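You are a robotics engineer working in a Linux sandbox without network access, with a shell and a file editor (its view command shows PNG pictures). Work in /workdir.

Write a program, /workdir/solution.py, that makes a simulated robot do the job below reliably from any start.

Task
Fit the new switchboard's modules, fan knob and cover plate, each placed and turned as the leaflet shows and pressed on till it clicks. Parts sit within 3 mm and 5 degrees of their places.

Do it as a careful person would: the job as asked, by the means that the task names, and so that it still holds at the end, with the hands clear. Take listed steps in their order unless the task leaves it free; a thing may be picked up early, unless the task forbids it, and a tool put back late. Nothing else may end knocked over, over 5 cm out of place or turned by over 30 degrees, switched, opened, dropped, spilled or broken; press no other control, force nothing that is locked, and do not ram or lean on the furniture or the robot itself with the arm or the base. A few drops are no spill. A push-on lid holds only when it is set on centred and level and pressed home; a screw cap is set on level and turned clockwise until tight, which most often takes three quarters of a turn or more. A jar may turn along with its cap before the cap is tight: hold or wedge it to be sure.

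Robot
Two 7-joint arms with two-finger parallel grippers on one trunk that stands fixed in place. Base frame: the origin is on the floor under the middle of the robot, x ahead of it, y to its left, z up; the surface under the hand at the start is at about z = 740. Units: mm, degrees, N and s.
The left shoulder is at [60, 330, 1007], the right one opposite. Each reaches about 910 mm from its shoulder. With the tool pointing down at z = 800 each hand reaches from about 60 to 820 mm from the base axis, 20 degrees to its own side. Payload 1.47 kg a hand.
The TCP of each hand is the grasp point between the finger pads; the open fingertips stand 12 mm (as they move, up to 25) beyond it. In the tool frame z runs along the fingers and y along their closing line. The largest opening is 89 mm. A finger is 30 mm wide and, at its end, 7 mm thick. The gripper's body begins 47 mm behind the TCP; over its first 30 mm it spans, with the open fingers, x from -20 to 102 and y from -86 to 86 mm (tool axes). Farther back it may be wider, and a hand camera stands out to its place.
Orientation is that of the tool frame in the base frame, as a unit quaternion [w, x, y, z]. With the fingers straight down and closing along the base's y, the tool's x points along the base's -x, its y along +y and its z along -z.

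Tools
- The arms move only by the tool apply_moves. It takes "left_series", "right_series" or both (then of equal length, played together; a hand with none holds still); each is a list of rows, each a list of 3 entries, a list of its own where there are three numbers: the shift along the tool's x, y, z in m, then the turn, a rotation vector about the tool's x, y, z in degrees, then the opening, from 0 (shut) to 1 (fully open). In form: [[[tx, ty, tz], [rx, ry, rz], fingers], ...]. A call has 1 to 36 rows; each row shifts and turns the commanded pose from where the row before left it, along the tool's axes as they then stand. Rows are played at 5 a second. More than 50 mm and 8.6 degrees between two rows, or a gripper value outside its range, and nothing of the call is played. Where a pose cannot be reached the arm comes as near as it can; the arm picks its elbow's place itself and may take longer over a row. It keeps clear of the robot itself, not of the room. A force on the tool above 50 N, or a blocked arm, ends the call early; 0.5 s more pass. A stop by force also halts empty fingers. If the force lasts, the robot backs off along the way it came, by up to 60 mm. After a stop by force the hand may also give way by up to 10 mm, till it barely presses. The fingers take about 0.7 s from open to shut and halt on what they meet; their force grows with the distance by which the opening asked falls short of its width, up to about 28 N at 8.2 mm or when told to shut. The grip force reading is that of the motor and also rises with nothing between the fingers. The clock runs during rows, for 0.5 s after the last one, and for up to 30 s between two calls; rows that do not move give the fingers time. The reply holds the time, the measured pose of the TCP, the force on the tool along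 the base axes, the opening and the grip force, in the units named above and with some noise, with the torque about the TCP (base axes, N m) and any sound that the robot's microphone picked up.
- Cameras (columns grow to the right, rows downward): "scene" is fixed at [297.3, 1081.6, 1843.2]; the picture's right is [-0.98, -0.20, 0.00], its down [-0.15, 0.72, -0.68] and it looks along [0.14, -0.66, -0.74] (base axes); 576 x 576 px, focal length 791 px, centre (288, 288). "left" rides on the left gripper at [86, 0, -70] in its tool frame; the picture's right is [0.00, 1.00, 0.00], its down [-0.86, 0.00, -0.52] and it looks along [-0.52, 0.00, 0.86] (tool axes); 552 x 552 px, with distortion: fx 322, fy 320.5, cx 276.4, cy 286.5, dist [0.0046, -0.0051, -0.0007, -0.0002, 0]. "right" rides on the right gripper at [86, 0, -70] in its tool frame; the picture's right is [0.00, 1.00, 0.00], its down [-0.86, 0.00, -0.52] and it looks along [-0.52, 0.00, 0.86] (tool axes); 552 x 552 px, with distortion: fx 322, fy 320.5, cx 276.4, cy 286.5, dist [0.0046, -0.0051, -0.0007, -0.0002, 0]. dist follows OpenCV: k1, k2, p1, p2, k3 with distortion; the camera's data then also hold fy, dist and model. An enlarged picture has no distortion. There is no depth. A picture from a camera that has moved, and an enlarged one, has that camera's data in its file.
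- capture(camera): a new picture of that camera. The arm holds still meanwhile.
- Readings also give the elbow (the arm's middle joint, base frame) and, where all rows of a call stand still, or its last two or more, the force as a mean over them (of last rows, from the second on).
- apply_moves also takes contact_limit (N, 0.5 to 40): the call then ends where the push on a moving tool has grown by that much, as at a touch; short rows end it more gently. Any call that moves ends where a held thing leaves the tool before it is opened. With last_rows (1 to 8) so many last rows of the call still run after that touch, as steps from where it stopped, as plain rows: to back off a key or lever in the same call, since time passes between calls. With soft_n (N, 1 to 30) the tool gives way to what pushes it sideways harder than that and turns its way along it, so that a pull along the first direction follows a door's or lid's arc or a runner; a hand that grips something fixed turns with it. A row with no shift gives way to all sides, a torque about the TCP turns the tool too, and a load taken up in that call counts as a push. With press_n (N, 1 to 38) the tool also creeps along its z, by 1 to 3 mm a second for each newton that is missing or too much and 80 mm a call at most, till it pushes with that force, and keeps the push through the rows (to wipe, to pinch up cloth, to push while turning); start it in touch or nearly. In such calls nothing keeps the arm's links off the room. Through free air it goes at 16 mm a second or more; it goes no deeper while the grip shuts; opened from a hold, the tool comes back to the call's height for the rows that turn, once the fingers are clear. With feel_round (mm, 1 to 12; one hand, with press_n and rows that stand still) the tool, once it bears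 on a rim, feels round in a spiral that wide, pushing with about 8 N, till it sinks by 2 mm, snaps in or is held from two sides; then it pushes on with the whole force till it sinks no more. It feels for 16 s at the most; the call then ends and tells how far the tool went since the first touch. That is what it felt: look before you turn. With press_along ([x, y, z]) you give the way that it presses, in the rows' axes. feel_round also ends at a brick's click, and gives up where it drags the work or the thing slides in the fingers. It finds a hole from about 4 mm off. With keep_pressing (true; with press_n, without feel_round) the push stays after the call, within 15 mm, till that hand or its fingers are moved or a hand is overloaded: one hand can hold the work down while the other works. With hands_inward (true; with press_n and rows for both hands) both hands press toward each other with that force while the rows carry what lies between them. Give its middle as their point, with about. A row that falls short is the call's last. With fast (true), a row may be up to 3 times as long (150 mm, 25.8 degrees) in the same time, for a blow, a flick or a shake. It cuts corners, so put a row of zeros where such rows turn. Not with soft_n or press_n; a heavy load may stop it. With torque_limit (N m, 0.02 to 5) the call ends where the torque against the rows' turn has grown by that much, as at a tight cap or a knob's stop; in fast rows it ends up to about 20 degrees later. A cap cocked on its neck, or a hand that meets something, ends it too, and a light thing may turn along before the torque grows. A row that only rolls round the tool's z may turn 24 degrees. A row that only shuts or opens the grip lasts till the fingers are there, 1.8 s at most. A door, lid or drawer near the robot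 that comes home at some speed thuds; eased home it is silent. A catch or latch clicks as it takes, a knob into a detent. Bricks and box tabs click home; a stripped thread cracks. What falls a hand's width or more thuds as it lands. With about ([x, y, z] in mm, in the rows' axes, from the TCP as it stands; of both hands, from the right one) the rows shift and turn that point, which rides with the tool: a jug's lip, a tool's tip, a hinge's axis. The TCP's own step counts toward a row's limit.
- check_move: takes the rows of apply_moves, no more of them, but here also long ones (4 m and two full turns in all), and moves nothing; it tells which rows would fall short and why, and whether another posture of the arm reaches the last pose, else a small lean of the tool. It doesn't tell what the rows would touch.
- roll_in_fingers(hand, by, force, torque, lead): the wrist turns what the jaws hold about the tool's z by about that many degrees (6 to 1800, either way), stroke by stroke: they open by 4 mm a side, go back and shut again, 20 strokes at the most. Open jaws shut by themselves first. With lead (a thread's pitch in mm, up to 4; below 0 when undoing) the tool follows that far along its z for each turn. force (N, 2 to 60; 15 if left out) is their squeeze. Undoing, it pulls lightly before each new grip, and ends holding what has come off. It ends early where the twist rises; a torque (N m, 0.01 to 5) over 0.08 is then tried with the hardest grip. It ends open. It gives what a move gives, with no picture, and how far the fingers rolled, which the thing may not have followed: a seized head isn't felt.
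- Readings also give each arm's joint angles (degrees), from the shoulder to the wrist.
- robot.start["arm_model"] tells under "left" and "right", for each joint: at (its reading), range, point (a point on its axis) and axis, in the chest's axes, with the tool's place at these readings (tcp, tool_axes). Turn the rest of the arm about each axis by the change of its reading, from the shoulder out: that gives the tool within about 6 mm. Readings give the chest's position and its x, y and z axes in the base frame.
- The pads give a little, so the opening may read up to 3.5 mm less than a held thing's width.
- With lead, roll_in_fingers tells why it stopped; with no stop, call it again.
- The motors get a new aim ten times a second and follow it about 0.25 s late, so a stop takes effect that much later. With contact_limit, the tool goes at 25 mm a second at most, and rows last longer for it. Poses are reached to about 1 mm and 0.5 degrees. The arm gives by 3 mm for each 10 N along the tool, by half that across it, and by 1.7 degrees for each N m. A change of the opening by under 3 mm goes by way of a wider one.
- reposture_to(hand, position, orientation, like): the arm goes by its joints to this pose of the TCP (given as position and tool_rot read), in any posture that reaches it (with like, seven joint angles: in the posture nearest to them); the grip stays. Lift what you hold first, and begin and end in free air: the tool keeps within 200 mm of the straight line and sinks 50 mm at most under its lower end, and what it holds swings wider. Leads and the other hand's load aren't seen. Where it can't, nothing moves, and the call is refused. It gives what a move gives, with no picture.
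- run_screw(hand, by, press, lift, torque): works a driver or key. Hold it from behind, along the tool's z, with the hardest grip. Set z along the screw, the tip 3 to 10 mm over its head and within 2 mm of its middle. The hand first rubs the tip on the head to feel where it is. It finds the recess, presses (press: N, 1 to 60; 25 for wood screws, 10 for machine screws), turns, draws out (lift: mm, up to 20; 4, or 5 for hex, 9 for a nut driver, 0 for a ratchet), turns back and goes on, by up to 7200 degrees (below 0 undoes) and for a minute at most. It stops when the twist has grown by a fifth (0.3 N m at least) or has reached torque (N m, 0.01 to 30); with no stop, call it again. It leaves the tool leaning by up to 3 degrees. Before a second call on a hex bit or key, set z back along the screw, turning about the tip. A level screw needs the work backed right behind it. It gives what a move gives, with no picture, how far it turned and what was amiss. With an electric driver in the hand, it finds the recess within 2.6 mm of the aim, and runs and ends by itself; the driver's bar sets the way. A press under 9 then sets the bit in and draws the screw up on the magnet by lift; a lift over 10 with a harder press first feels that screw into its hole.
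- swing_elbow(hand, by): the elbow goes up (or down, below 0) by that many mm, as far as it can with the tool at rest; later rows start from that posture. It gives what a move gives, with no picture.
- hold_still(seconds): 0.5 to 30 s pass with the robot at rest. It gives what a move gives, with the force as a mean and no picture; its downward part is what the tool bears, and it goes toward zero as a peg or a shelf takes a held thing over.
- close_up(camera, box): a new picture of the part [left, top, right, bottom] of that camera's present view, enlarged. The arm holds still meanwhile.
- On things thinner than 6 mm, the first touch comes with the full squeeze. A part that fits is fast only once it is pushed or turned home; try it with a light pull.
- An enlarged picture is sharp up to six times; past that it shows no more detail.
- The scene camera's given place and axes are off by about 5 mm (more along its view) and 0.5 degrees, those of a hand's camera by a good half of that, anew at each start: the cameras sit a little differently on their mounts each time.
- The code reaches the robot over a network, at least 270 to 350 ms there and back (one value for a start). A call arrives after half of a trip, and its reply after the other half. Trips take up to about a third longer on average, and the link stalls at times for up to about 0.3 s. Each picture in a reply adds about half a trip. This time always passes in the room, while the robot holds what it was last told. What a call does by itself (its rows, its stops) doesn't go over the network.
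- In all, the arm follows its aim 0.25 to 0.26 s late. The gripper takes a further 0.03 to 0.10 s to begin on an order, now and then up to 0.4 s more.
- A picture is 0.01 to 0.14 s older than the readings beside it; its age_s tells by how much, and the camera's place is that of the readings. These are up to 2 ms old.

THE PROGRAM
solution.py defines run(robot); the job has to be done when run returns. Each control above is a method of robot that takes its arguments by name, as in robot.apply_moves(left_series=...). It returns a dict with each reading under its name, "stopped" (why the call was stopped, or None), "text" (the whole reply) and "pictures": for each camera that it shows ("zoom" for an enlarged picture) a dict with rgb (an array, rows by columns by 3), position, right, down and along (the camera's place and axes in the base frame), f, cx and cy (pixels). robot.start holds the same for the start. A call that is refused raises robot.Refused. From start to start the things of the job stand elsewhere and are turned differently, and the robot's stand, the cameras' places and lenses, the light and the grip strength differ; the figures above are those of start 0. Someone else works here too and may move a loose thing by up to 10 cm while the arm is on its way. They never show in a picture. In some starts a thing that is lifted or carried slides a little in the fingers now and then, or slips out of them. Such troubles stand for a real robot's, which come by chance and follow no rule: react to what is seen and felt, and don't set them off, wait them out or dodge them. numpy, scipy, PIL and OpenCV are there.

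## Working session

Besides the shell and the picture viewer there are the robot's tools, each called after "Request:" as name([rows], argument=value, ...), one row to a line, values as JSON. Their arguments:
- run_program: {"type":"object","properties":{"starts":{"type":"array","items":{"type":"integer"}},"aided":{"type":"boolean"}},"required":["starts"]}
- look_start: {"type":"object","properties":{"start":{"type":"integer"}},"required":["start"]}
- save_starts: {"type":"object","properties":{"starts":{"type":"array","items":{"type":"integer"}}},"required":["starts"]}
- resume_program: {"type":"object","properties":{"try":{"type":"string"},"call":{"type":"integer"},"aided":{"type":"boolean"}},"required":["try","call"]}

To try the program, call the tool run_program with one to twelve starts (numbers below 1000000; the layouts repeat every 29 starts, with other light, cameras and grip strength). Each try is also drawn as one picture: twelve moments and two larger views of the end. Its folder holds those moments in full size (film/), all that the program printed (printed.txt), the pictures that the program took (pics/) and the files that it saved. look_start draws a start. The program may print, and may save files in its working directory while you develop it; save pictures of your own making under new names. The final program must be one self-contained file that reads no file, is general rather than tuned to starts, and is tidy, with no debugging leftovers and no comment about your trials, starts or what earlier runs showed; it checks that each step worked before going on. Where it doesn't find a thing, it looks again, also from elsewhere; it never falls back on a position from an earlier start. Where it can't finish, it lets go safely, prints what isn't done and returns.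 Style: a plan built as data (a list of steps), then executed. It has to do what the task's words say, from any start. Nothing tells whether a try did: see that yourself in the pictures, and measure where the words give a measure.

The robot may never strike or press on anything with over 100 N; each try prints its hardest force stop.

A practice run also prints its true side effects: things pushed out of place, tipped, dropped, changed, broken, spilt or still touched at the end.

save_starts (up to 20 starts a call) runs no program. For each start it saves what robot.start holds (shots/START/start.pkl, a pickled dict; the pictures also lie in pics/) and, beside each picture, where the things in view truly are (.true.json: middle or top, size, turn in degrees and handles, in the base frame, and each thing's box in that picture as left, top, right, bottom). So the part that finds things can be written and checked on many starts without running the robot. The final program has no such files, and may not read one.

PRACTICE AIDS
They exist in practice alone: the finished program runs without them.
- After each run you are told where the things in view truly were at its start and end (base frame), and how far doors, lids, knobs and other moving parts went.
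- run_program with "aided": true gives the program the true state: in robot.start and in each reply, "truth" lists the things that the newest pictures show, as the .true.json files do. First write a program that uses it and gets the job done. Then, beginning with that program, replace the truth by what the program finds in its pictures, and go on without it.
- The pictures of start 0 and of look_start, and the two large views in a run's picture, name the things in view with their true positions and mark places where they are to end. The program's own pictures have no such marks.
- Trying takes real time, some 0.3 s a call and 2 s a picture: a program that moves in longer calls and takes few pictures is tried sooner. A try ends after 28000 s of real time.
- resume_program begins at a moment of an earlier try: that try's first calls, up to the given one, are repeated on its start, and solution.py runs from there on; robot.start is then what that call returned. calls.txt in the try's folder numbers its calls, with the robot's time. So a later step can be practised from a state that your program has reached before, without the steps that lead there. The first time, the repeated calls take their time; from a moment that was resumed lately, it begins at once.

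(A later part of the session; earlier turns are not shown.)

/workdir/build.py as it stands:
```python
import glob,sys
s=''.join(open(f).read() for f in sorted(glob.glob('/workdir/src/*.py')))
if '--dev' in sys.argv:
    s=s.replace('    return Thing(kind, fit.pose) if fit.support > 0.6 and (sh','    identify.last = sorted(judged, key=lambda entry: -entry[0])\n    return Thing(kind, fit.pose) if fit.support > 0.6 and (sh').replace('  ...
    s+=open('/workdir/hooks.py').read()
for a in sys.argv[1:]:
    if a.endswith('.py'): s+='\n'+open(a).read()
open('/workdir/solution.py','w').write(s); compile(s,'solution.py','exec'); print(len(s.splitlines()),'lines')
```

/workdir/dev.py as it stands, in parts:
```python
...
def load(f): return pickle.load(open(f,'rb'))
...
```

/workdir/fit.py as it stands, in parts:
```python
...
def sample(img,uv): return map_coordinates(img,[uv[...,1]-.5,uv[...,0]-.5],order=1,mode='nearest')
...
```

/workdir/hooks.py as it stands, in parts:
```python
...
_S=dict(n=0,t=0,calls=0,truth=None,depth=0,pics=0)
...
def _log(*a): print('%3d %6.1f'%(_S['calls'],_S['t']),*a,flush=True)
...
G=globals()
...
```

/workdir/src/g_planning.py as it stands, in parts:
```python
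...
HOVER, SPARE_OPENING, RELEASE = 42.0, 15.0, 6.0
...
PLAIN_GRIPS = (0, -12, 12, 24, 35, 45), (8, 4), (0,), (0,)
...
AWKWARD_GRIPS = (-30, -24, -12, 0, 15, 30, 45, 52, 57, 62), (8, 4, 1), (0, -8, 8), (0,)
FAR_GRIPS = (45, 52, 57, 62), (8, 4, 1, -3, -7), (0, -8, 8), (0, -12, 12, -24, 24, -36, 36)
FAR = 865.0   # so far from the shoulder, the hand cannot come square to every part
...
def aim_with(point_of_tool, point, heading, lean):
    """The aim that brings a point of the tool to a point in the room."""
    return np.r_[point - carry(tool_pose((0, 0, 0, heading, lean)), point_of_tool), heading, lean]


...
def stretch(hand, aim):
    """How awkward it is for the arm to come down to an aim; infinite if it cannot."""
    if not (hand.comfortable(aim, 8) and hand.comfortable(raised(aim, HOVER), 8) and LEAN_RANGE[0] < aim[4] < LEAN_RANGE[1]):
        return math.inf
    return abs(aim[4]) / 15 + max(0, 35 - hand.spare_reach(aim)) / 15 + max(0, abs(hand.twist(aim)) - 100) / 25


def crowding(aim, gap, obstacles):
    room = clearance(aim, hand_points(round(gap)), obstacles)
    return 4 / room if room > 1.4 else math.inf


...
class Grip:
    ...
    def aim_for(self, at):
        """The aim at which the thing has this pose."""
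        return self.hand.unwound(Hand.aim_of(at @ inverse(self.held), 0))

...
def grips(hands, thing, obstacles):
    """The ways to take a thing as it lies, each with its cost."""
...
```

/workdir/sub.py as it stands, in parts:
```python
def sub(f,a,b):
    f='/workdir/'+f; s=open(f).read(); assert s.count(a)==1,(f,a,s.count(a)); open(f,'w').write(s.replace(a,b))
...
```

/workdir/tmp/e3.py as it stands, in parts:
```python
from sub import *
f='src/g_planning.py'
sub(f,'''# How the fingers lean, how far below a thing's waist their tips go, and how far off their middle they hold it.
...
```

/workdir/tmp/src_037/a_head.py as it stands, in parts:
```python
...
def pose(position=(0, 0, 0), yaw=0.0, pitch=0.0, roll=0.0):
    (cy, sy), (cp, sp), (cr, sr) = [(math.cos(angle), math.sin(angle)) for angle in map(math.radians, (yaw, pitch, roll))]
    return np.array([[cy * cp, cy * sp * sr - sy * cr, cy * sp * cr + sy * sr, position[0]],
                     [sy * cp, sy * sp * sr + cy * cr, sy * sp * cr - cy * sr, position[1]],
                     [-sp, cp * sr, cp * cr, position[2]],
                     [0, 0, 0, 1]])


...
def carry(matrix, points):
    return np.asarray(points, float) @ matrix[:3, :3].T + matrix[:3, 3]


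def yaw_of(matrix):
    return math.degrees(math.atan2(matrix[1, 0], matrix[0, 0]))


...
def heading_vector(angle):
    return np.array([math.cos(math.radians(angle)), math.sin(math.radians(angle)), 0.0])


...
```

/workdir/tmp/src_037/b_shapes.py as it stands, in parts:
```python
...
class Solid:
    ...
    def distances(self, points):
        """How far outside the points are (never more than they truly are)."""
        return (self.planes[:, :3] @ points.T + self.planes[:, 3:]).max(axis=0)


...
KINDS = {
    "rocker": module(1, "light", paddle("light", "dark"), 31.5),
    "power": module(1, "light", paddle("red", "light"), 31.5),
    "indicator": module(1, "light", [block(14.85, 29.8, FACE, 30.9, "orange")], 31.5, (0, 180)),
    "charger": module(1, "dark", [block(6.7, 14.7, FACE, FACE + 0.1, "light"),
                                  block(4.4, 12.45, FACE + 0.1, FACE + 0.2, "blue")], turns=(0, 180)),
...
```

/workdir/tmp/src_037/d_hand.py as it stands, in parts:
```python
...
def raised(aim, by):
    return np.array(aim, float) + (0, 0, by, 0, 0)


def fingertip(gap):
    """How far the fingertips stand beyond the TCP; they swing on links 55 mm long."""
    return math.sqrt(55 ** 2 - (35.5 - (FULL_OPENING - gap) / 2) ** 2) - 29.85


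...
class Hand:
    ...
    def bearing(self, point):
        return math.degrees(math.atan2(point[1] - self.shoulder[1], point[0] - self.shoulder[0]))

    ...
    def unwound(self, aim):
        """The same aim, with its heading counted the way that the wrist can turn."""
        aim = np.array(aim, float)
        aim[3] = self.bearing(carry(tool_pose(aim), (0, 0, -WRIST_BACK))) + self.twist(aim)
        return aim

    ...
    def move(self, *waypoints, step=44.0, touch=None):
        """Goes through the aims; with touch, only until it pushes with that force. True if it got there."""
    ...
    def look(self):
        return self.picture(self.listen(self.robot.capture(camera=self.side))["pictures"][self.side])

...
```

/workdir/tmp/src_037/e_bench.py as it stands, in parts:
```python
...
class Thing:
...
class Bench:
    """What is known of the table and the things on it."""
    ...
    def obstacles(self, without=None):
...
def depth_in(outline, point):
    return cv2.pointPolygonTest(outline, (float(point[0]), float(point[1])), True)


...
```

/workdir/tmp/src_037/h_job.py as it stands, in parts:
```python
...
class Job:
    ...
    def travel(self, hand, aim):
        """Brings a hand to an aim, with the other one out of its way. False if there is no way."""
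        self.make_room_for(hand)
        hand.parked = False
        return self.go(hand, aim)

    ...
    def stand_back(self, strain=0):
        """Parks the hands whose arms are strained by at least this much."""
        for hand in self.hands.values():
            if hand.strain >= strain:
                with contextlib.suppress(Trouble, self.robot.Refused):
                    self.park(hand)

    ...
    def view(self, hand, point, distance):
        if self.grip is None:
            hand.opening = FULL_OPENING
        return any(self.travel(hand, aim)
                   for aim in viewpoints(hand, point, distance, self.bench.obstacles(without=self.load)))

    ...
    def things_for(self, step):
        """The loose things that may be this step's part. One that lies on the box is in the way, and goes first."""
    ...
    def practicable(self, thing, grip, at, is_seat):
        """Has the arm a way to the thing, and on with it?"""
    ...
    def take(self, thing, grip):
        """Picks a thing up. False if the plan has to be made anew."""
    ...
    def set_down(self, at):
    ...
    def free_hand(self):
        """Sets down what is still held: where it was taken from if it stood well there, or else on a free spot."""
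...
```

```bash
cd /workdir && cat > tmp/e4.py <<'E'
from sub import sub
sub('src/g_planning.py','(8, 4, 1, -3, -7), (0, -8, 8), (0, -12','(8, 4, 1, -3), (0, -8, 8), (0, -12')
E
./py tmp/e4.py; cat > tmp/r2.py <<'E'
from dev import *
class R: start=load('shots/20/start.pkl')
h=Hand(R,'right',Counter()); l=Hand(R,'left',Counter())
b=Bench(); b.box=pose((683,118,794),-2); b.leaflet=pose((900,400,740),-90); b.table=740
def best(t):
    b.things=[t]; G=sorted(grips([h],t,b.obstacles()),key=lambda o:o[0])
    if not G: return '      --  '
    c,g=G[0]; return ' d%2.0f s%2.0f  '%(fingertip(g.width)-carry(g.held,(0,0,KINDS[g.kind].waist))[2], (g.width-min(w for w in KINDS[t.kind].widths if w and abs((g.width-w)/7.2-round((g.width-w)/7.2))<1e-6 and 0<=g.width-w<22))/.6)
t0=time.time(); print(best(Thing('power',pose((924,-300,740),143),astray=True)),time.time()-t0)
for r in range(830,901,10):
    print(r,''.join(best(Thing('power',pose((60+r,-330,740),yaw),astray=True)) for yaw in range(0,91,10)))
t0=time.time(); t=Thing('knob',pose((900,-330,740),0),astray=True); b.things=[t]; print(len(list(grips([h,l],t,b.obstacles()))),time.time()-t0)
E
./py tmp/r2.py; sed -n 75,209p src/d_hand.py
```

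```text
 d 8 s12   0.13994073867797852
830  d 8 s 0   d 8 s 0   d 8 s 0   d 8 s 0   d 8 s 0   d 8 s 0   d 8 s 0   d 8 s 0   d 8 s 0   d 8 s 0  
840  d 8 s 0   d 8 s 0   d 8 s 0   d 8 s 0   d 8 s 0   d 8 s 0   d 8 s 0   d 8 s 0   d 8 s 0   d 8 s 0  
850  d 8 s 0   d 8 s 0   d 8 s 0   d 8 s 0   d 4 s 0   d 8 s 0   d 8 s 0   d 8 s 0   d 8 s 0   d 8 s 0  
860  d 8 s 0   d 8 s 0   d 8 s 0   d 8 s 0   d 8 s12   d 8 s12   d 8 s 0   d 8 s 0   d 8 s 0   d 8 s 0  
870  d 8 s 0   d 8 s 0   d 8 s 0   d 4 s 0   d 4 s12   d 8 s12   d 4 s 0   d 8 s 0   d 8 s 0   d 8 s 0  
880  d 4 s 0   d 4 s 0   d 4 s 0   d 4 s12   d 4 s24   d 4 s24   d 4 s12   d 4 s 0   d 8 s 0   d 8 s 0  
890  d-3 s 0   d-3 s 0   d-3 s12        --   d-3 s36   d-3 s24   d-3 s12   d-3 s12   d-3 s 0   d-3 s 0  
900       --        --        --        --        --        --        --        --        --        --  
1500 1.364626169204712
        """How far the wrist is turned from the middle of its range."""
        return wrap(aim[3] - self.bearing(carry(tool_pose(aim), (0, 0, -WRIST_BACK))))

    def unwound(self, aim):
        """The same aim, with its heading counted the way that the wrist can turn."""
        aim = np.array(aim, float)
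        aim[3] = self.bearing(carry(tool_pose(aim), (0, 0, -WRIST_BACK))) + self.twist(aim)
        return aim

    def spare_reach(self, aim):
        x, y, z = carry(inverse(tool_pose(aim)), self.shoulder)
        return ARM_LENGTH - math.hypot(z + WRIST_BACK, math.hypot(x, y) - WRIST_ASIDE)

    def comfortable(self, aim, spare):
        """Is the aim well within the arm's reach, not too close in, and away from the wrist's stop?"""
        wrist = carry(tool_pose(aim), (0, 0, -WRIST_BACK))
        return self.spare_reach(aim) > spare and wrist[0] > 230 and abs(self.twist(aim)) < 150

    def rows(self, aims, sharpest=8.5):
        """What a row cannot turn is left for the next one."""
        rows, last = [], self.commanded
        for aim in aims:
            change = inverse(last) @ tool_pose(aim)
            turn = Rotation.from_matrix(change[:3, :3]).as_rotvec(degrees=True)
            turn *= sharpest / max(np.linalg.norm(turn), sharpest)
            last = last @ nudge(np.r_[change[:3, 3], turn])
            rows.append([(change[:3, 3] / 1000).tolist(), turn.tolist(), float(self.opening / FULL_OPENING)])
        return rows

    def can_follow(self, waypoints):
        """Asks the robot whether the arm gets through these aims."""
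        aims = []
        for waypoint in waypoints:
            aims += between(aims[-1] if aims else self.aim, waypoint, 1000, 45)
        try:
            reply = self.listen(self.robot.check_move(**{self.side + "_series": self.rows(aims[:36], sharpest=180)}))
        except self.robot.Refused:
            return False
        return "would fall short" not in reply["text"]

    def listen(self, reply):
        self.heard.update(re.findall("snap|pop", " ".join(re.findall("^heard.*", reply["text"], re.MULTILINE))))
        return reply

    def play(self, rows, **options):
        self.reply = self.listen(self.robot.apply_moves(**{self.side + "_series": rows}, **options))

    def move(self, *waypoints, step=44.0, touch=None):
        """Goes through the aims; with touch, only until it pushes with that force. True if it got there."""
        aims = []
        for waypoint in waypoints:
            aims += between(aims[-1] if aims else self.aim, waypoint, step, 6.8)
        for first in range(0, len(aims), 36):
            some = aims[first:first + 36]
            self.play(self.rows(some), **({"contact_limit": touch} if touch else {}))
            off, turned = apart(tool_pose(some[-1]), self.measured)
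            if self.reply["stopped"] or off > 10 or turned > 3:
                self.take_stock()
                return False
            # Rows are relative, so their errors add up: the next move makes up for half of what is missed.
            self.aim, self.commanded = some[-1], halfway(tool_pose(some[-1]), self.measured)
        return True

    def feel_round(self, width, force):
        """Bears down on what the fingertips touch, and rubs it round till it sinks."""
        down = self.commanded[:3, :3].T @ (0, 0, -1)
        self.play(self.rows([self.aim] * 3), press_n=force, press_along=down.tolist(), feel_round=width)
        self.take_stock()

    def settle(self):
        """Makes up for what the hand has missed its aim by, sideways."""
        for _ in range(2):
            if np.linalg.norm(self.measured[:2, 3] - self.aim[:2]) > 1.1:
                self.move(self.aim)

    def take_stock(self):
        """The hand's aim is where it stands."""
        self.commanded = self.measured
        self.aim = self.unwound(self.aim_of(self.commanded, 0))

    def unwind(self):
        with contextlib.suppress(self.robot.Refused):
            self.reply = self.listen(self.robot.reposture_to(
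                hand=self.side, position=self.reply[self.side + "_position"],
                orientation=self.reply[self.side + "_tool_rot"], like=EASY_POSTURE))
            self.take_stock()

    def holds(self, width):
        return -4.5 < self.gap - width < 2

    def open_to(self, opening):
        self.opening = min(opening, FULL_OPENING)
        self.play([[[0, 0, 0], [0, 0, 0], float(self.opening / FULL_OPENING)]])

    def pose_by_camera(self, data):
        """The tool's pose by a picture's data, which is finer than the TCP's reading but is offset from it.

        The calibration takes up the part of the offset that turns with the tool; the rest is taken off here.
        """
        camera = pose(data["position"])
        camera[:3, :3] = Rotation.from_matrix(np.column_stack([data["right"], data["down"], data["along"]])).as_matrix()
        at = camera @ inverse(CAMERA_ON_TOOL)
        self.camera_offsets[self.reply["t"]] = np.c_[np.eye(3), at[:3, :3], at[:3, 3] - self.measured[:3, 3]]
        if self.mount.any():
            terms = np.vstack([0.4 * np.eye(6, 7), *self.camera_offsets.values()])
            at[:3, 3] -= np.linalg.lstsq(terms[:, :6], terms[:, 6], rcond=None)[0][:3]
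        return at

    def picture(self, data):
        hand_pose = self.pose_by_camera(data)
        tint = white_in(data["rgb"]) if self.tint is None else self.tint
        return Picture(data, hand_pose, self.mount, tint, placed(finger_solids(self.gap) + [PALM], hand_pose))

    def look(self):
        return self.picture(self.listen(self.robot.capture(camera=self.side))["pictures"][self.side])

    def view_from(self, matrix):
        """The camera's pose, with the tool at this pose."""
        return matrix @ CAMERA_ON_TOOL @ nudge(self.mount)

    def pixel_of(self, point, matrix):
        x, y, z = carry(inverse(self.view_from(matrix)), point)
        lens, z = self.robot.start["pictures"][self.side], max(z, 5)
        return np.array([lens["cx"] + lens["f"] * x / z, lens["cy"] + lens["f"] * y / z]), lens["f"] / z

    def look_at(self, point, radius):
        """An enlarged picture of what lies within radius of a point."""
        size = self.robot.start["pictures"][self.side]["rgb"].shape[0]
        pixel, scale = self.pixel_of(point, self.measured)
        half = float(np.clip(radius * scale, size / 12, size / 2 - 1))
        u, v = np.clip(pixel, half, size - half).tolist()
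        reply = self.listen(self.robot.close_up(camera=self.side, box=[u - half, v - half, u + half, v + half]))
        return self.picture(reply["pictures"]["zoom"])
```

```bash
cd /workdir && cat src/e_bench.py | sed -n 1,154p
```

```text
# ---------------------------------------------------------------- what stands where, and ways round it

TABLE_HEIGHT = 740.0
MAP_CENTRE, MAP_CELLS, MAP_CELL = np.array([300.0, 0, 0]), 190, 4
HAND_BODY = [block(46, 96, -77, -43), block(80, 124, -200, -68), block(72, 64, -125, -52, x=76), block(124, 124, -320, -200)]


def skin(solid, step):
    """Points all over a block."""
    low, high = solid.corners.min(axis=0), solid.corners.max(axis=0)
    ticks = [np.linspace(a, b, math.ceil((b - a) / step) + 1) for a, b in zip(low, high)]
    grid = np.array(list(itertools.product(*ticks)))
    return grid[(np.isclose(grid, low) | np.isclose(grid, high)).any(axis=1)]


@functools.lru_cache(maxsize=None)
def hand_points(gap):
    fingers = finger_solids(gap)
    return np.concatenate([skin(solid, step)
                           for solid, step in zip(fingers + HAND_BODY, (5, 10, 15) * 2 + (20, 20, 20, 40))])


@functools.lru_cache(maxsize=None)
def bulk_points(kind):
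    return np.concatenate([skin(solid, 12) for solid in KINDS[kind].bulk])


def clearance(aim, points, obstacles):
    points = carry(tool_pose(aim), points)
    return min(solid.distances(points).min() for solid in obstacles)


@dataclass(eq=False)
class Thing:
    kind: str
    pose: np.ndarray
    astray: bool = False   # it is tipped over or lies on the box, and has to be stood on the table first

    @property
    def middle(self):
        return carry(self.pose, (0, 0, KINDS[self.kind].waist))


class Bench:
    """What is known of the table and the things on it."""

    def __init__(self):
        self.table, self.box, self.leaflet = TABLE_HEIGHT, None, None
        self.things, self.trays, self.done = [], [], []
        self.wood, self.blue = np.zeros((2, 2 * MAP_CELLS + 1, 2 * MAP_CELLS + 1), np.uint8)
        self.edge = None

    def missing(self):
        """The kinds of which fewer are known than are still to be fitted."""
        return list(self.wanted() - Counter(thing.kind for thing in self.things))

    def wanted(self):
        return Counter(step.kind for step in PLAN if step not in self.done)

    def add(self, thing):
        self.things = [other for other in self.things if np.linalg.norm(other.middle - thing.middle) > 15] + [thing]

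    def seats(self, step):
        return [self.box @ pose(step.place, turn) for turn in KINDS[step.kind].turns]

    def in_mouth(self, step):
        """The thing that sits in this step's place and has only to be pressed, or None."""
        for thing, seat in itertools.product(self.things, self.seats(step)):
            centred = (abs(carry(inverse(seat), thing.pose[:3, 3])) < (3.5, 3.5, 18)).all()
            square = apart(seat, thing.pose)[1] < 6 or (step.kind == "knob" and thing.pose[2, 2] > 0.99)
            if thing.kind == step.kind and centred and square and not thing.astray:
                return thing
        return None

    def map_ground(self, picture):
        """Notes where the picture shows the bare table and the blue trays."""
        ground = picture.from_above(picture.ground, MAP_CENTRE + (0, 0, self.table), MAP_CELLS, MAP_CELL)[0]
        for layer, seen in ((self.wood, ground[..., 0]), (self.blue, ground[..., 1])):
            layer |= cv2.morphologyEx((seen > 0.7).astype(np.uint8), cv2.MORPH_OPEN, np.ones((5, 5), np.uint8))
        patches = [patch for patch in patches_of(self.wood) if cv2.contourArea(patch) > 20000]
        self.edge = cv2.convexHull(np.concatenate(patches)) if patches else None
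        closed = cv2.morphologyEx(self.blue * self.top(inset=0), cv2.MORPH_CLOSE, np.ones((9, 9), np.uint8))
        self.trays = [cv2.convexHull(patch) for patch in patches_of(closed) if cv2.contourArea(patch) > 8000]

    def top(self, inset):
        """The cells of the map that lie this far within the table's edge."""
        cells = np.zeros_like(self.wood)
        if self.edge is not None:
            cv2.fillConvexPoly(cells, np.int32((self.edge - MAP_CENTRE[:2]) / MAP_CELL + MAP_CELLS), 1)
        return cv2.erode(cells, np.ones((2 * round(inset / MAP_CELL) + 1,) * 2, np.uint8))

    def over_table(self, point):
        return self.edge is None or depth_in(self.edge, point) > 5

    def on_box(self, point):
        return self.box is not None and (abs(carry(inverse(self.box), point)[:2]) < (112, 73)).all()

    def off_base(self, point):
        """How far a point lies outside the box's wooden base, seen from above."""
        return (abs(carry(inverse(self.box), point)) - BOX_BASE.corners.max(axis=0))[:2].max()

    def floor(self, point):
        """The height at which a part would stand at this point."""
        if self.on_box(point):
            return self.box[2, 3]
        if self.off_base(point) < 5:
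            return self.table + BASE_HEIGHT
        return self.table + TRAY_FLOOR * any(depth_in(tray, point) > 0 for tray in self.trays)

    def standing(self, without=None):
        """What stands on the table, without one loose thing or fitted part."""
        solids = [] if self.leaflet is None else [LEAFLET.moved(self.leaflet @ pose((0, -12, 0)))]
        if self.box is not None:
            solids += placed([BOX_ARROW] + box_shape([step for step in self.done if step is not without]), self.box)
        for thing in self.things:
            if thing is not without:
                solids += placed(KINDS[thing.kind].bulk, thing.pose)
        return [solid for solid in solids if not solid.flat]

    def obstacles(self, without=None):
        solids = [block(4000, 4000, 0, self.table)] + self.standing(without)
        if self.box is not None:
            solids.append(BOX_BASE.moved(self.box))
        for middle, (width, length), yaw in map(cv2.minAreaRect, self.trays):
            rims = [block(7, length, 0, TRAY_RIM, x=side * (width / 2 - 3)) for side in (-1, 1)]
            rims += [block(width, 7, 0, TRAY_RIM, y=side * (length / 2 - 3)) for side in (-1, 1)]
            solids += placed([block(width, length, 0, TRAY_FLOOR)] + rims, pose((*middle, self.table), yaw))
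        return solids

    def free_spots(self, without):
        """Level places with room for a thing, on the table and in the trays."""
        level = [solid for solid in self.obstacles(without) if solid.corners[:, 2].max() > self.table + TRAY_FLOOR + 1]
        seen = cv2.erode((self.wood | self.blue) * self.top(inset=20), np.ones((9, 9), np.uint8))
        points = level_grid(MAP_CENTRE + (0, 0, self.table + 8), MAP_CELLS, MAP_CELL)[::7, ::7][seen[::7, ::7] > 0]
        room = np.min([solid.distances(points) for solid in level + self.shadows(without)], axis=0)
        return [np.r_[point[:2], self.floor(point)] for point in points[room > (42 if without.kind in PARTS else 80)]]

    def shadows(self, without):
        """The room under things that overhang the table."""
        solids = [solid for thing in self.things if thing is not without
                  for solid in placed(KINDS[thing.kind].bulk, thing.pose)]
        return [Solid(solid.corners[:, :2], 0, solid.corners[:, 2].max(), None) for solid in solids]


def depth_in(outline, point):
    return cv2.pointPolygonTest(outline, (float(point[0]), float(point[1])), True)


def patches_of(layer):
    """The outlines of a map's patches, in mm."""
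    outlines = cv2.findContours(layer, cv2.RETR_EXTERNAL, cv2.CHAIN_APPROX_SIMPLE)[0]
    return [np.float32((outline[:, 0] - MAP_CELLS) * MAP_CELL + MAP_CENTRE[:2]) for outline in outlines]
```

```bash
cd /workdir && cat src/a_head.py; sed -n 60,143p src/b_shapes.py; df -h /workdir | tail -1
```

```text
"""Fits the switchboard's modules, fan knob and cover plate as the leaflet shows.

The hand cameras are calibrated on the box, and every thing is found by matching its shape to the
pictures. Each part is gripped by its face, set into the mouth of its place, let go, and only then
pressed home with the fingertips: a part that clicks while it is gripped can lever others out.
Lengths are in mm and angles in degrees; a pose is a 4 x 4 matrix in the base frame.
"""
import contextlib
import copy
import functools
import itertools
import math
import re
from collections import Counter
from dataclasses import dataclass

import cv2
import numpy as np
from scipy.ndimage import map_coordinates
from scipy.optimize import least_squares
from scipy.spatial import ConvexHull
from scipy.spatial.transform import Rotation


class Trouble(Exception):
    """A step did not go as planned, but can be tried again."""


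class Failure(Exception):
    """The job cannot be finished."""


# ---------------------------------------------------------------- poses

def pose(position=(0, 0, 0), yaw=0.0, pitch=0.0, roll=0.0):
    (cy, sy), (cp, sp), (cr, sr) = [(math.cos(angle), math.sin(angle)) for angle in map(math.radians, (yaw, pitch, roll))]
    return np.array([[cy * cp, cy * sp * sr - sy * cr, cy * sp * cr + sy * sr, position[0]],
                     [sy * cp, sy * sp * sr + cy * cr, sy * sp * cr - cy * sr, position[1]],
                     [-sp, cp * sr, cp * cr, position[2]],
                     [0, 0, 0, 1]])


def nudge(change):
    """The pose of a shift (first three numbers) and a rotation vector (last three)."""
    matrix = np.eye(4)
    matrix[:3, :3] = Rotation.from_rotvec(np.array(change[3:], float), degrees=True).as_matrix()
    matrix[:3, 3] = change[:3]
    return matrix


def inverse(matrix):
    return np.linalg.inv(matrix)


def carry(matrix, points):
    return np.asarray(points, float) @ matrix[:3, :3].T + matrix[:3, 3]


def yaw_of(matrix):
    return math.degrees(math.atan2(matrix[1, 0], matrix[0, 0]))


def wrap(angle):
    return (angle + 180) % 360 - 180


def heading_vector(angle):
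    return np.array([math.cos(math.radians(angle)), math.sin(math.radians(angle)), 0.0])


def apart(a, b):
    """Distance and angle between two poses."""
    turn = Rotation.from_matrix(a[:3, :3].T @ b[:3, :3]).magnitude()
    return float(np.linalg.norm(a[:3, 3] - b[:3, 3])), math.degrees(turn)


def halfway(a, b):
    change = inverse(a) @ b
    return a @ nudge(np.r_[change[:3, 3], Rotation.from_matrix(change[:3, :3]).as_rotvec(degrees=True)] / 2)


def span(limit, step):
    return np.arange(-round(limit / step), round(limit / step) + 1) * step


    shape = [block(width - 3.5, 38.8, 0, BODY + 0.3, "dark"), block(width, 44.55, BODY + 0.3, FACE, paint)] + details
    return Kind(shape, [solid for solid in shape if not solid.flat], (width, 44.55), 25.0, top, (10, 14), FIRM, turns)


def cover_frame(low, high):
    return ([block(44, 147, low, high, "gold", x=x) for x in (-90.5, 90.5)]
            + [block(225, length, low, high, "gold", y=y) for y, length in ((-65.5, 16), (0, 23), (65.5, 16))])


def dots(paint, *spots):
    return [disc(size, FACE, FACE + 0.1, paint, x, y) for x, y, size in spots]


def paddle(paint, dash):
    return [block(18.1, 39.6, FACE, 30.8, paint, slope=-0.057), block(8.9, 2.9, 32.3, 32.4, dash, y=-14.65)]


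KNOB = [disc(26.2, 0, 13.5, "grey"), disc(24, 13.5, 14.9, "grey")]
KINDS = {
    "rocker": module(1, "light", paddle("light", "dark"), 31.5),
    "power": module(1, "light", paddle("red", "light"), 31.5),
    "indicator": module(1, "light", [block(14.85, 29.8, FACE, 30.9, "orange")], 31.5, (0, 180)),
    "charger": module(1, "dark", [block(6.7, 14.7, FACE, FACE + 0.1, "light"),
                                  block(4.4, 12.45, FACE + 0.1, FACE + 0.2, "blue")], turns=(0, 180)),
    "blank": module(1, "light", [], turns=(0, 180)),
    "socket": module(2, "light", dots("dark", (0, 10.75, 7.5), (-8.5, -1, 4.7), (8.5, -1, 4.7),
                                      (-9.5, -11.55, 5.9), (9.5, -11.55, 5.9))),
    "regulator": module(2, "light", dots("red", (0, 17.9, 3.9)) + dots("dark", (12.65, -12.65, 2.3), (0, -17.9, 2.9))
                        + [disc(5.9, FACE, 38.3, "grey")]),
    "knob": Kind([disc(6.2, -0.1, 0, "dark")] + KNOB + [block(2.05, 9.7, 14.9, 15, "light", y=7.35)],
                 KNOB, (26.2, 26.2), 11.0, 15.0, (5, 8), GENTLE),
    "cover": Kind(cover_frame(7.3, 7.8), cover_frame(0, 8), (None, 23.0), 7.0, 8.0, (5, 16), FIRM, (0, 180)),
}
PARTS = [kind for kind in KINDS if kind != "cover"]


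def leaflet_part(depth, paint):
    """The leaflet, which leans back from its lower edge, as far as this depth."""
    return Solid([(-210, 0), (210, 0), (210, depth), (-210, depth)], 0, 3, paint, slope=1.72)


LEAFLET = leaflet_part(155, "light")
BOX_BASE = block(290, 200, -BOX_HEIGHT, BASE_HEIGHT - BOX_HEIGHT, "wood")
BOX_ARROW = block(44, 30, -38, -37, y=86)
BOX_HOUSING = block(222.3, 144.5, -38, -0.2, "light")


@dataclass(frozen=True)
class Step:
    """A part and its place: x and y from the middle of the box's top, z of the part's underside."""
    kind: str
    place: tuple


def slot(kind, row, first, units=1):
    return Step(kind, ((first + units / 2 - 3) * PITCH, row * ROW, -BODY))


# The leaflet's steps, one to a line.
PLAN = [
    slot("rocker", 1, 0), slot("rocker", 1, 1), slot("rocker", 1, 2), slot("rocker", 1, 3),
    slot("regulator", 1, 4, 2),
    slot("socket", -1, 1, 2), slot("indicator", -1, 0),
    slot("power", -1, 3),
    slot("blank", -1, 5), slot("charger", -1, 4),
    Step("knob", (2 * PITCH, ROW, FACE - BODY)),
    Step("cover", (0.0, 0.0, 0.0)),
]


def standing_out(step):
    """What shows of a fitted part, in the box's frame."""
    shape = KINDS[step.kind].shape
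    return placed(shape[1:] if step.place[2] < 0 else shape, pose(step.place))


def box_shape(done):
    """The box with the parts of these steps in it."""
    holes = [block(KINDS[step.kind].widths[0] - 1.95, 40.85, -0.1, 0, "dark", *step.place[:2])
             for step in PLAN if step.place[2] < 0 and step not in done]
    parts = sorted((solid for step in done for solid in standing_out(step)), key=lambda s: s.corners[:, 2].min())
    return [BOX_HOUSING, block(218.2, 140.1, -0.2, -0.1, "grey")] + holes + parts


/dev/vda        252G  4.8G   77G   6% /
```

```bash
cd /workdir && cat > tmp/x13.py <<'E'
import random
_co=Job.carry_out
def _put_far(job,step,rnd):
    """Carries the step's part to the edge of the right arm's reach and pushes it on outward."""
    b=job.bench; h=job.hands['right']
    thing=job.things_for(step)[0]; others=b.obstacles(without=thing)
    global PLAIN_GRIPS
    keep=PLAIN_GRIPS; PLAIN_GRIPS=((45,52),(8,),(0,),(0,))
    options=sorted(grips([h],thing,b.obstacles()),key=lambda o:o[0]); PLAIN_GRIPS=keep
    bearings=list(range(-12,26,3)); rnd.shuffle(bearings)
    for be,off,(c,g) in itertools.product(bearings,rnd.sample([-40,40],2)+[30,-30],options):
        u=heading_vector(be); spot=np.r_[(h.shoulder+825*u)[:2],b.table]
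        lane=np.array([spot+k*u+(0,0,8) for k in range(-50,100,10)])
        if min(s.distances(lane).min() for s in others[1:])<35 or depth_in(b.edge,spot+90*u)<10: continue
        pick=g.aim_for(thing.pose); at=pose(spot,yaw_of(thing.pose)+be+off-pick[3])
        if stretch(h,g.aim_for(at))==math.inf or crowding(g.aim_for(at),g.width+RELEASE,others)>2 or not job.practicable(thing,g,at,False): continue
        if not job.take(thing,g): return
        job.set_down(at)
        r=rnd.uniform(852,878); tip=(0,0,fingertip(44)-8)
        # regrip from straight behind is not possible on the diagonal: push with the fingers 20 apart round its corner
        a0,a1=[h.unwound(aim_with((0,0,fingertip(14)),np.r_[(h.shoulder+k*u)[:2],b.table+19],be,60)) for k in (785,r-14)]
        h.opening=14
        if job.travel(h,raised(a0,40)):
            h.move(a0,step=5,touch=5); h.move(a1,step=3,touch=6); h.move(a0,step=10); h.move(raised(a0,60))
        job.view(h,spot,380); h.look(); T=[t for t in _S['truth'] if step.kind in t['name']]
        t=min(T,key=lambda t:np.linalg.norm(t['centre']-spot))
        _log('FARPUT',step.kind,'r %.0f'%math.dist(t['centre'][:2],h.shoulder[:2]),'relyaw %.0f'%((t['yaw']-h.bearing(t['centre']))%180),'tilt',t['tilt'])
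        job.stand_back()
        return
    _log('FARPUT none')
def _carry(job,step):
    b=job.bench; rnd=random.Random(int(b.box[0,3]*1000)+len(b.done))
    if len(b.done) in (3,4,5,6,7,9,10):
        job.tried=[]
        try: _put_far(job,step,rnd)
        except Trouble as e: _log('TROUBLE',e); job.free_hand()
    _co(job,step)
Job.carry_out=_carry
E
python3 build.py --dev tmp/x13.py
```

```text
1992 lines
```

Request:
run_program(starts=[5820,5802,5806,5811], aided=true)

```text
start 5820: the program ran to its end; ended at 1334 s after 696 calls; force stops 0; side effects: none; picture: runs/041_start5820/film.png
truly, at the start (base frame, mm): grid box middle [683.0, 118.0, 767.0], turned -2.0 degrees; rocker module middle [679.0, -57.0, 756.0], turned -134.0 degrees; rocker module middle [486.0, -348.0, 756.0], turned 94.0 degrees; rocker module middle [489.0, -146.0, 756.0], turned 55.0 degrees; rocker module middle [594.0, -36.0, 756.0], turned -20.0 degrees; regulator module middle [619.0, -150.0, 764.0], turned 163.0 degrees; indicator module middle [847.0, -416.0, 756.0], turned 128.0 degrees; socket module middle [723.0, -268.0, 759.0], turned 65.0 degrees; power module middle [838.0, -252.0, 756.0], turned 144.0 degrees; charger module middle [710.0, -157.0, 759.0], turned -23.0 degrees; blank module middle [721.0, -426.0, 755.0], turned 154.0 degrees; fan knob middle [519.0, -17.0, 747.0], turned 7.0 degrees; cover plate middle [595.0, 446.0, 756.0], turned 151.0 degrees
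truly, at the end (base frame, mm): grid box middle [683.0, 118.0, 767.0], turned -2.0 degrees; rocker module middle [695.0, 151.0, 790.0], turned -2.0 degrees; rocker module middle [673.0, 153.0, 790.0], turned -2.0 degrees; rocker module middle [650.0, 153.0, 790.0], turned -2.0 degrees; rocker module middle [628.0, 153.0, 790.0], turned -2.0 degrees; regulator module middle [729.0, 151.0, 794.0], turned -2.0 degrees; indicator module middle [626.0, 84.0, 790.0], turned 178.0 degrees; socket module middle [659.0, 84.0, 789.0], turned -2.0 degrees; power module middle [693.0, 83.0, 790.0], turned -2.0 degrees; charger module middle [716.0, 82.0, 789.0], turned -2.0 degrees; blank module middle [738.0, 82.0, 789.0], turned 179.0 degrees; fan knob middle [729.0, 151.0, 811.0], turned -1.0 degrees; cover plate middle [683.0, 118.0, 798.0], turned 178.0 degrees; cover tray middle [646.0, 397.0, 746.0], turned -97.0 degrees
..............................................................................................................................................................................................................................................................................................................................................................................................................................................................................
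.......................................................................................................................................................................................................................................................................................................................................................................................................................................................................................................................................................................................................................................................................................................................................................................................................................................................................................................................................................................................................................................
.......................................................................................................................................................................................................................................................................................................................................................................................................................................................................................................................................................................................................................................................................................................................................................................................................................................................................................................................................................................................................................................
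real 1200 s, cpu 144 s, 103 pictures

start 5802: the program ran to its end; ended at 1237 s after 664 calls; force stops 0; side effects: none; picture: runs/041_start5802/film.png
truly, at the start (base frame, mm): grid box middle [683.0, 54.0, 767.0], turned -89.0 degrees; rocker module middle [771.0, -259.0, 760.0], turned -155.0 degrees; rocker module middle [629.0, -428.0, 756.0], turned -176.0 degrees; rocker module middle [566.0, -197.0, 760.0], turned 33.0 degrees; rocker module middle [698.0, -141.0, 760.0], turned -19.0 degrees; regulator module middle [841.0, -260.0, 760.0], turned 133.0 degrees; indicator module middle [600.0, -338.0, 760.0], turned 65.0 degrees; socket module middle [723.0, -428.0, 755.0], turned -108.0 degrees; power module middle [527.0, -44.0, 756.0], turned 81.0 degrees; charger module middle [822.0, -197.0, 755.0], turned 91.0 degrees; blank module middle [484.0, -238.0, 755.0], turned 67.0 degrees; fan knob middle [480.0, -111.0, 747.0], turned -93.0 degrees; cover plate middle [626.0, 370.0, 756.0], turned -168.0 degrees
truly, at the end (base frame, mm): grid box middle [683.0, 54.0, 767.0], turned -89.0 degrees; rocker module middle [717.0, 89.0, 790.0], turned -89.0 degrees; rocker module middle [718.0, 66.0, 790.0], turned -89.0 degrees; rocker module middle [719.0, 44.0, 790.0], turned -89.0 degrees; rocker module middle [717.0, 111.0, 790.0], turned -89.0 degrees; regulator module middle [719.0, 10.0, 794.0], turned -88.0 degrees; indicator module middle [648.0, 109.0, 790.0], turned -89.0 degrees; socket module middle [648.0, 76.0, 789.0], turned -89.0 degrees; power module middle [650.0, 42.0, 790.0], turned -89.0 degrees; charger module middle [650.0, 19.0, 790.0], turned -89.0 degrees; blank module middle [651.0, -3.0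, 789.0], turned 91.0 degrees; fan knob middle [719.0, 10.0, 811.0], turned -91.0 degrees; cover plate middle [683.0, 54.0, 798.0], turned 91.0 degrees; cover tray middle [686.0, 392.0, 746.0], turned -89.0 degrees
..............................................................................................................................................................................................................................................................................................................................................................................................................................................................................
.......................................................................................................................................................................................................................................................................................................................................................................................................................................................................................................................................................................................................................................................................................................................................................................................................................................................................................................................................................................................................................................
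.......................................................................................................................................................................................................................................................................................................................................................................................................................................................................................................................................................................................................................................................................................................................................................................................................................................................................................................................................................................................................................................
real 1183 s, cpu 147 s, 104 pictures

start 5806: the program ran to its end; ended at 1212 s after 633 calls; force stops 0; side effects: none; picture: runs/041_start5806/film.png
truly, at the start (base frame, mm): grid box middle [606.0, 111.0, 767.0], turned -4.0 degrees; rocker module middle [488.0, -77.0, 756.0], turned 153.0 degrees; rocker module middle [605.0, -412.0, 756.0], turned -116.0 degrees; rocker module middle [716.0, -239.0, 760.0], turned -6.0 degrees; rocker module middle [528.0, -456.0, 756.0], turned -80.0 degrees; regulator module middle [638.0, -338.0, 764.0], turned 91.0 degrees; indicator module middle [606.0, -205.0, 760.0], turned -122.0 degrees; socket module middle [807.0, -215.0, 755.0], turned -158.0 degrees; power module middle [767.0, -62.0, 756.0], turned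 -175.0 degrees; charger module middle [669.0, -421.0, 755.0], turned -170.0 degrees; blank module middle [440.0, -300.0, 755.0], turned -99.0 degrees; fan knob middle [455.0, -241.0, 747.0], turned -166.0 degrees; cover plate middle [558.0, 390.0, 756.0], turned 148.0 degrees; module tray middle [615.0, -240.0, 745.0], turned -90.0 degrees; cover tray middle [606.0, 392.0, 746.0], turned -105.0 degrees
truly, at the end (base frame, mm): grid box middle [606.0, 111.0, 767.0], turned -4.0 degrees; rocker module middle [552.0, 149.0, 790.0], turned -4.0 degrees; rocker module middle [620.0, 145.0, 790.0], turned -4.0 degrees; rocker module middle [597.0, 147.0, 790.0], turned -4.0 degrees; rocker module middle [575.0, 148.0, 791.0], turned -4.0 degrees; regulator module middle [653.0, 143.0, 794.0], turned -4.0 degrees; indicator module middle [548.0, 81.0, 790.0], turned 176.0 degrees; socket module middle [581.0, 78.0, 789.0], turned -4.0 degrees; power module middle [615.0, 76.0, 790.0], turned -4.0 degrees; charger module middle [637.0, 74.0, 789.0], turned 176.0 degrees; blank module middle [660.0, 73.0, 789.0], turned 176.0 degrees; fan knob middle [653.0, 143.0, 811.0], turned -5.0 degrees; cover plate middle [606.0, 111.0, 798.0], turned 176.0 degrees; cover tray middle [606.0, 392.0, 746.0], turned -105.0 degrees; module tray middle [615.0, -240.0, 745.0], turned -90.0 degrees
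..............................................................................................................................................................................................................................................................................................................................................................................................................................................................................
.......................................................................................................................................................................................................................................................................................................................................................................................................................................................................................................................................................................................................................................................................................................................................................................................................................................................................................................................................................................................................................................
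.......................................................................................................................................................................................................................................................................................................................................................................................................................................................................................................................................................................................................................................................................................................................................................................................................................................................................................................................................................................................................................................
real 1136 s, cpu 171 s, 121 pictures

start 5811: the program ran to its end; ended at 546 s after 288 calls; force stops 0; side effects: none; picture: runs/041_start5811/film.png
truly, at the start (base frame, mm): grid box middle [696.0, 118.0, 767.0], turned -92.0 degrees; rocker module middle [700.0, -378.0, 756.0], turned -55.0 degrees; rocker module middle [524.0, -32.0, 756.0], turned -93.0 degrees; rocker module middle [739.0, -273.0, 760.0], turned 110.0 degrees; rocker module middle [605.0, -85.0, 760.0], turned 172.0 degrees; regulator module middle [586.0, -251.0, 764.0], turned -122.0 degrees; indicator module middle [841.0, -165.0, 756.0], turned -128.0 degrees; socket module middle [792.0, -394.0, 755.0], turned -43.0 degrees; power module middle [476.0, -208.0, 756.0], turned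 -73.0 degrees; charger module middle [492.0, 123.0, 755.0], turned 142.0 degrees; blank module middle [499.0, -368.0, 755.0], turned -78.0 degrees; fan knob middle [737.0, -118.0, 751.0], turned -152.0 degrees; cover plate middle [715.0, 513.0, 756.0], turned -165.0 degrees; module tray middle [665.0, -190.0, 745.0], turned -90.0 degrees; cover tray middle [681.0, 430.0, 746.0], turned -91.0 degrees
truly, at the end (base frame, mm): grid box middle [696.0, 118.0, 767.0], turned -92.0 degrees; rocker module middle [731.0, 129.0, 790.0], turned -92.0 degrees; rocker module middle [732.0, 174.0, 790.0], turned -92.0 degrees; rocker module middle [979.0, -445.0, 756.0], turned 175.0 degrees; rocker module middle [731.0, 151.0, 790.0], turned -92.0 degrees; regulator module middle [586.0, -250.0, 764.0], turned -123.0 degrees; indicator module middle [841.0, -165.0, 756.0], turned -128.0 degrees; socket module middle [791.0, -393.0, 755.0], turned -43.0 degrees; power module middle [476.0, -208.0, 756.0], turned -73.0 degrees; charger module middle [492.0, 123.0, 755.0], turned 142.0 degrees; blank module middle [499.0, -368.0, 755.0], turned -78.0 degrees; fan knob middle [737.0, -117.0, 751.0], turned -152.0 degrees; cover plate middle [715.0, 513.0, 756.0], turned -165.0 degrees; cover tray middle [681.0, 430.0, 746.0], turned -91.0 degrees
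.................................................................................................................................................................................................................................................................................................................................................................................................................................................................................
.......................................................................................................................................................................................................................................................................................................................................................................................................................................................................................................................................................................................................................................................................................................................................................................................................................................................................................................................................................................................................................................
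.......................................................................................................................................................................................................................................................................................................................................................................................................................................................................................................................................................................................................................................................................................................................................................................................................................................................................................................................................................................................................................................
real 563 s, cpu 91 s, 73 pictures
```

```bash
cd /workdir && for s in 5820 5802 5806 5811; do echo "== $s"; grep -hE "FARPUT|TROUBLE|Trying|Stopped|fitted|loose|Error" runs/041_start$s/printed.txt | cut -c1-150 | uniq -c | head -40; done; ./lg 041_start5811 0 9999 190 | sed -n '/STEP 3/,$p' | head -60
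```

```text
== 5820
      1 155  295.2 FARPUT rocker r 872 relyaw 180 tilt 0
      1 Trying again: there is no way to carry the rocker.
      1 242  455.9 FARPUT regulator r 876 relyaw 41 tilt 0
      1 Trying again: there is no way to carry the regulator.
      1 Trying again: the regulator has turned in the fingers.
      1 341  650.1 FARPUT socket r 884 relyaw 39 tilt 0
      1 Trying again: there is no way to carry the socket.
      1 Trying again: the socket has turned in the fingers.
      1 417  793.1 FARPUT indicator r 863 relyaw 35 tilt 0
      1 Trying again: there is no way to carry the indicator.
      1 493  939.8 FARPUT power r 873 relyaw 174 tilt 0
      1 Trying again: there is no way to carry the power.
      1 593 1140.1 FARPUT charger r 871 relyaw 12 tilt 0
      1 Trying again: there is no way to carry the charger.
      1 649 1248.7 FARPUT none
      1 All parts are fitted.
== 5802
      1 165  298.6 FARPUT rocker r 848 relyaw 29 tilt 0
      1 241  441.8 FARPUT regulator r 873 relyaw 49 tilt 0
      1 Trying again: there is no way to carry the regulator.
      1 Trying again: the regulator has turned in the fingers.
      1 312  564.8 TROUBLE the socket slipped from the fingers
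      1 Trying again: there is no way to carry the socket.
      1 Trying again: the socket has turned in the fingers.
      1 381  700.4 FARPUT indicator r 862 relyaw 162 tilt 0
      1 Trying again: there is no way to carry the indicator.
      1 459  852.9 FARPUT power r 877 relyaw 180 tilt 0
      1 Trying again: there is no way to carry the power.
      1 562 1050.5 FARPUT charger r 881 relyaw 144 tilt 0
      1 Trying again: there is no way to carry the charger.
      1 Trying again: the charger has turned in the fingers.
      1 615 1152.7 FARPUT none
      1 All parts are fitted.
== 5806
      1 178  341.5 FARPUT rocker r 880 relyaw 179 tilt 0
      1 Trying again: there is no way to carry the rocker.
      1 259  497.4 FARPUT regulator r 885 relyaw 48 tilt 0
      1 Trying again: there is no way to carry the regulator.
      1 Trying again: the regulator has turned in the fingers.
      1 332  637.8 FARPUT socket r 867 relyaw 142 tilt 0
      1 Trying again: there is no way to carry the socket.
      1 Trying again: the socket has turned in the fingers.
      1 442  845.1 FARPUT power r 871 relyaw 31 tilt 0
      1 Trying again: there is no way to carry the power.
      1 535 1023.0 FARPUT charger r 879 relyaw 177 tilt 0
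      1 Trying again: there is no way to carry the charger.
      1 587 1125.7 FARPUT none
      1 All parts are fitted.
== 5811
      1 173  338.7 FARPUT rocker r 870 relyaw 6 tilt 0
     17 Trying again: there is no way to carry the rocker.
      1 Stopped: the rocker could not be fitted.
      1 Not fitted: rocker, regulator, socket, indicator, power, blank, charger, knob, cover.
176 344.3 STEP 3 rocker
177 344.3 plan rocker [874.9 -459.1 740.1] y-149.0 t0.0 right w44 pick [871. -461. 782. 31. 45.] place [730. 102. 817. 88. 45.] seat d8 [-7. -39. -16. 145. -5. 59. -18.]
180 348.7 identify p37 [875. -459. 740.] None [862.9 -447.1 740.1] y0.0 t0.0 indicator w-234 sh-0.18 sup0.00 | err [21.9 -282.1 0.1] y128.0 tilt0
181 351.7 LOOK FOR rocker [874.9 -459.1 765.1]
185 354.5 identify p39 [980. -444. 740.] rocker [979.3 -444.4 740.6] y175.0 t0.0 rocker w503 sh0.94 sup0.98 | err [0.3 0.6 0.6] y-0.0 tilt0
185 354.5 LOOK FOR rocker [979.3 -444.4 765.6]
189 359.2 identify p41 [981. -446. 740.] rocker [979.4 -444.6 740.9] y175.0 t0.0 rocker w450 sh0.91 sup0.99 | err [0.4 0.4 0.9] y-0.0 tilt0
Trying again: there is no way to carry the rocker.
191 365.9 wound right [19. -48. -36. 145. -26. 64. -1.]
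192 367.5 unwound right [-7. -40. -16. 146. -6. 59. -19.]
192 367.5 LOOK FOR rocker [979.4 -444.6 765.9]
196 372.4 identify p43 [981. -446. 740.] rocker [979.5 -444.6 740.8] y175.0 t0.0 rocker w444 sh0.91 sup0.99 | err [0.5 0.4 0.8] y-0.0 tilt0
Trying again: there is no way to carry the rocker.
198 378.3 LOOK FOR rocker [979.5 -444.6 765.8]
202 383.2 identify p45 [981. -446. 740.] rocker [979.4 -444.9 740.8] y174.9 t0.0 rocker w451 sh0.91 sup0.99 | err [0.4 0.1 0.8] y-0.1 tilt0
Trying again: there is no way to carry the rocker.
204 389.5 LOOK FOR rocker [979.4 -444.9 765.8]
208 394.0 identify p47 [981. -446. 740.] rocker [979.1 -444.7 740.8] y175.0 t0.0 rocker w444 sh0.91 sup0.98 | err [0.1 0.3 0.8] y-0.0 tilt0
Trying again: there is no way to carry the rocker.
210 400.4 LOOK FOR rocker [979.1 -444.7 765.8]
214 404.8 identify p49 [981. -446. 740.] rocker [979.3 -444.6 740.8] y175.0 t0.0 rocker w447 sh0.91 sup0.99 | err [0.3 0.4 0.8] y-0.0 tilt0
Trying again: there is no way to carry the rocker.
216 411.0 LOOK FOR rocker [979.3 -444.6 765.8]
220 415.4 identify p51 [981. -446. 740.] rocker [979.3 -445. 740.8] y174.9 t0.0 rocker w452 sh0.91 sup0.99 | err [0.3 -0. 0.8] y-0.1 tilt0
Trying again: there is no way to carry the rocker.
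222 421.7 LOOK FOR rocker [979.3 -445. 765.8]
226 426.0 identify p53 [982. -446. 740.] rocker [979.4 -444.6 740.7] y175.0 t0.0 rocker w447 sh0.91 sup0.99 | err [0.4 0.4 0.7] y-0.0 tilt0
Trying again: there is no way to carry the rocker.
228 432.6 LOOK FOR rocker [979.4 -444.6 765.7]
232 437.2 identify p55 [981. -445. 740.] rocker [979.3 -444.7 740.8] y175.0 t0.0 rocker w448 sh0.91 sup0.99 | err [0.3 0.3 0.8] y-0.0 tilt0
Trying again: there is no way to carry the rocker.
234 443.6 LOOK FOR rocker [979.3 -444.7 765.8]
238 448.2 identify p57 [981. -446. 740.] rocker [979.2 -444.9 740.7] y175.0 t0.0 rocker w446 sh0.91 sup0.99 | err [0.2 0.1 0.7] y-0.0 tilt0
Trying again: there is no way to carry the rocker.
240 454.6 LOOK FOR rocker [979.2 -444.9 765.7]
244 458.9 identify p59 [981. -445. 740.] rocker [979.4 -444.6 740.8] y174.9 t0.0 rocker w445 sh0.91 sup0.98 | err [0.4 0.4 0.8] y-0.1 tilt0
Trying again: there is no way to carry the rocker.
246 465.5 LOOK FOR rocker [979.4 -444.6 765.8]
250 470.7 identify p61 [981. -446. 740.] rocker [979.3 -444.8 740.8] y175.0 t0.0 rocker w450 sh0.91 sup0.99 | err [0.3 0.2 0.8] y-0.0 tilt0
Trying again: there is no way to carry the rocker.
252 477.8 LOOK FOR rocker [979.3 -444.8 765.8]
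256 482.7 identify p63 [981. -446. 740.] rocker [979.2 -444.8 740.7] y175.0 t0.0 rocker w447 sh0.91 sup0.99 | err [0.2 0.2 0.7] y-0.0 tilt0
Trying again: there is no way to carry the rocker.
258 488.8 LOOK FOR rocker [979.2 -444.8 765.7]
262 494.0 identify p65 [981. -445. 740.] rocker [979.2 -444.8 740.5] y175.0 t0.0 rocker w448 sh0.91 sup0.99 | err [0.2 0.2 0.5] y-0.0 tilt0
Trying again: there is no way to carry the rocker.
264 501.1 LOOK FOR rocker [979.2 -444.8 765.5]
268 505.5 identify p67 [982. -446. 740.] rocker [979.4 -444.7 740.8] y175.0 t0.0 rocker w443 sh0.91 sup0.99 | err [0.4 0.3 0.8] y-0.0 tilt0
Trying again: there is no way to carry the rocker.
270 512.0 LOOK FOR rocker [979.4 -444.7 765.8]
274 517.1 identify p69 [981. -446. 740.] rocker [979.2 -444.6 740.8] y175.0 t0.0 rocker w450 sh0.91 sup0.99 | err [0.2 0.4 0.8] y-0.0 tilt0
Trying again: there is no way to carry the rocker.
276 523.2 LOOK FOR rocker [979.2 -444.6 765.8]
280 527.7 identify p71 [982. -445. 740.] rocker [979.3 -444.6 740.7] y175.0 t0.0 rocker w448 sh0.91 sup0.99 | err [0.3 0.4 0.7] y-0.0 tilt0
Trying again: there is no way to carry the rocker.
282 533.9 LOOK FOR rocker [979.3 -444.6 765.7]
286 538.6 identify p73 [981. -446. 740.] rocker [979.4 -444.6 740.7] y175.0 t0.0 rocker w447 sh0.91 sup0.99 | err [0.4 0.4 0.7] y-0.0 tilt0
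Trying again: there is no way to carry the rocker.
Stopped: the rocker could not be fitted.
Not fitted: rocker, regulator, socket, indicator, power, blank, charger, knob, cover.
```

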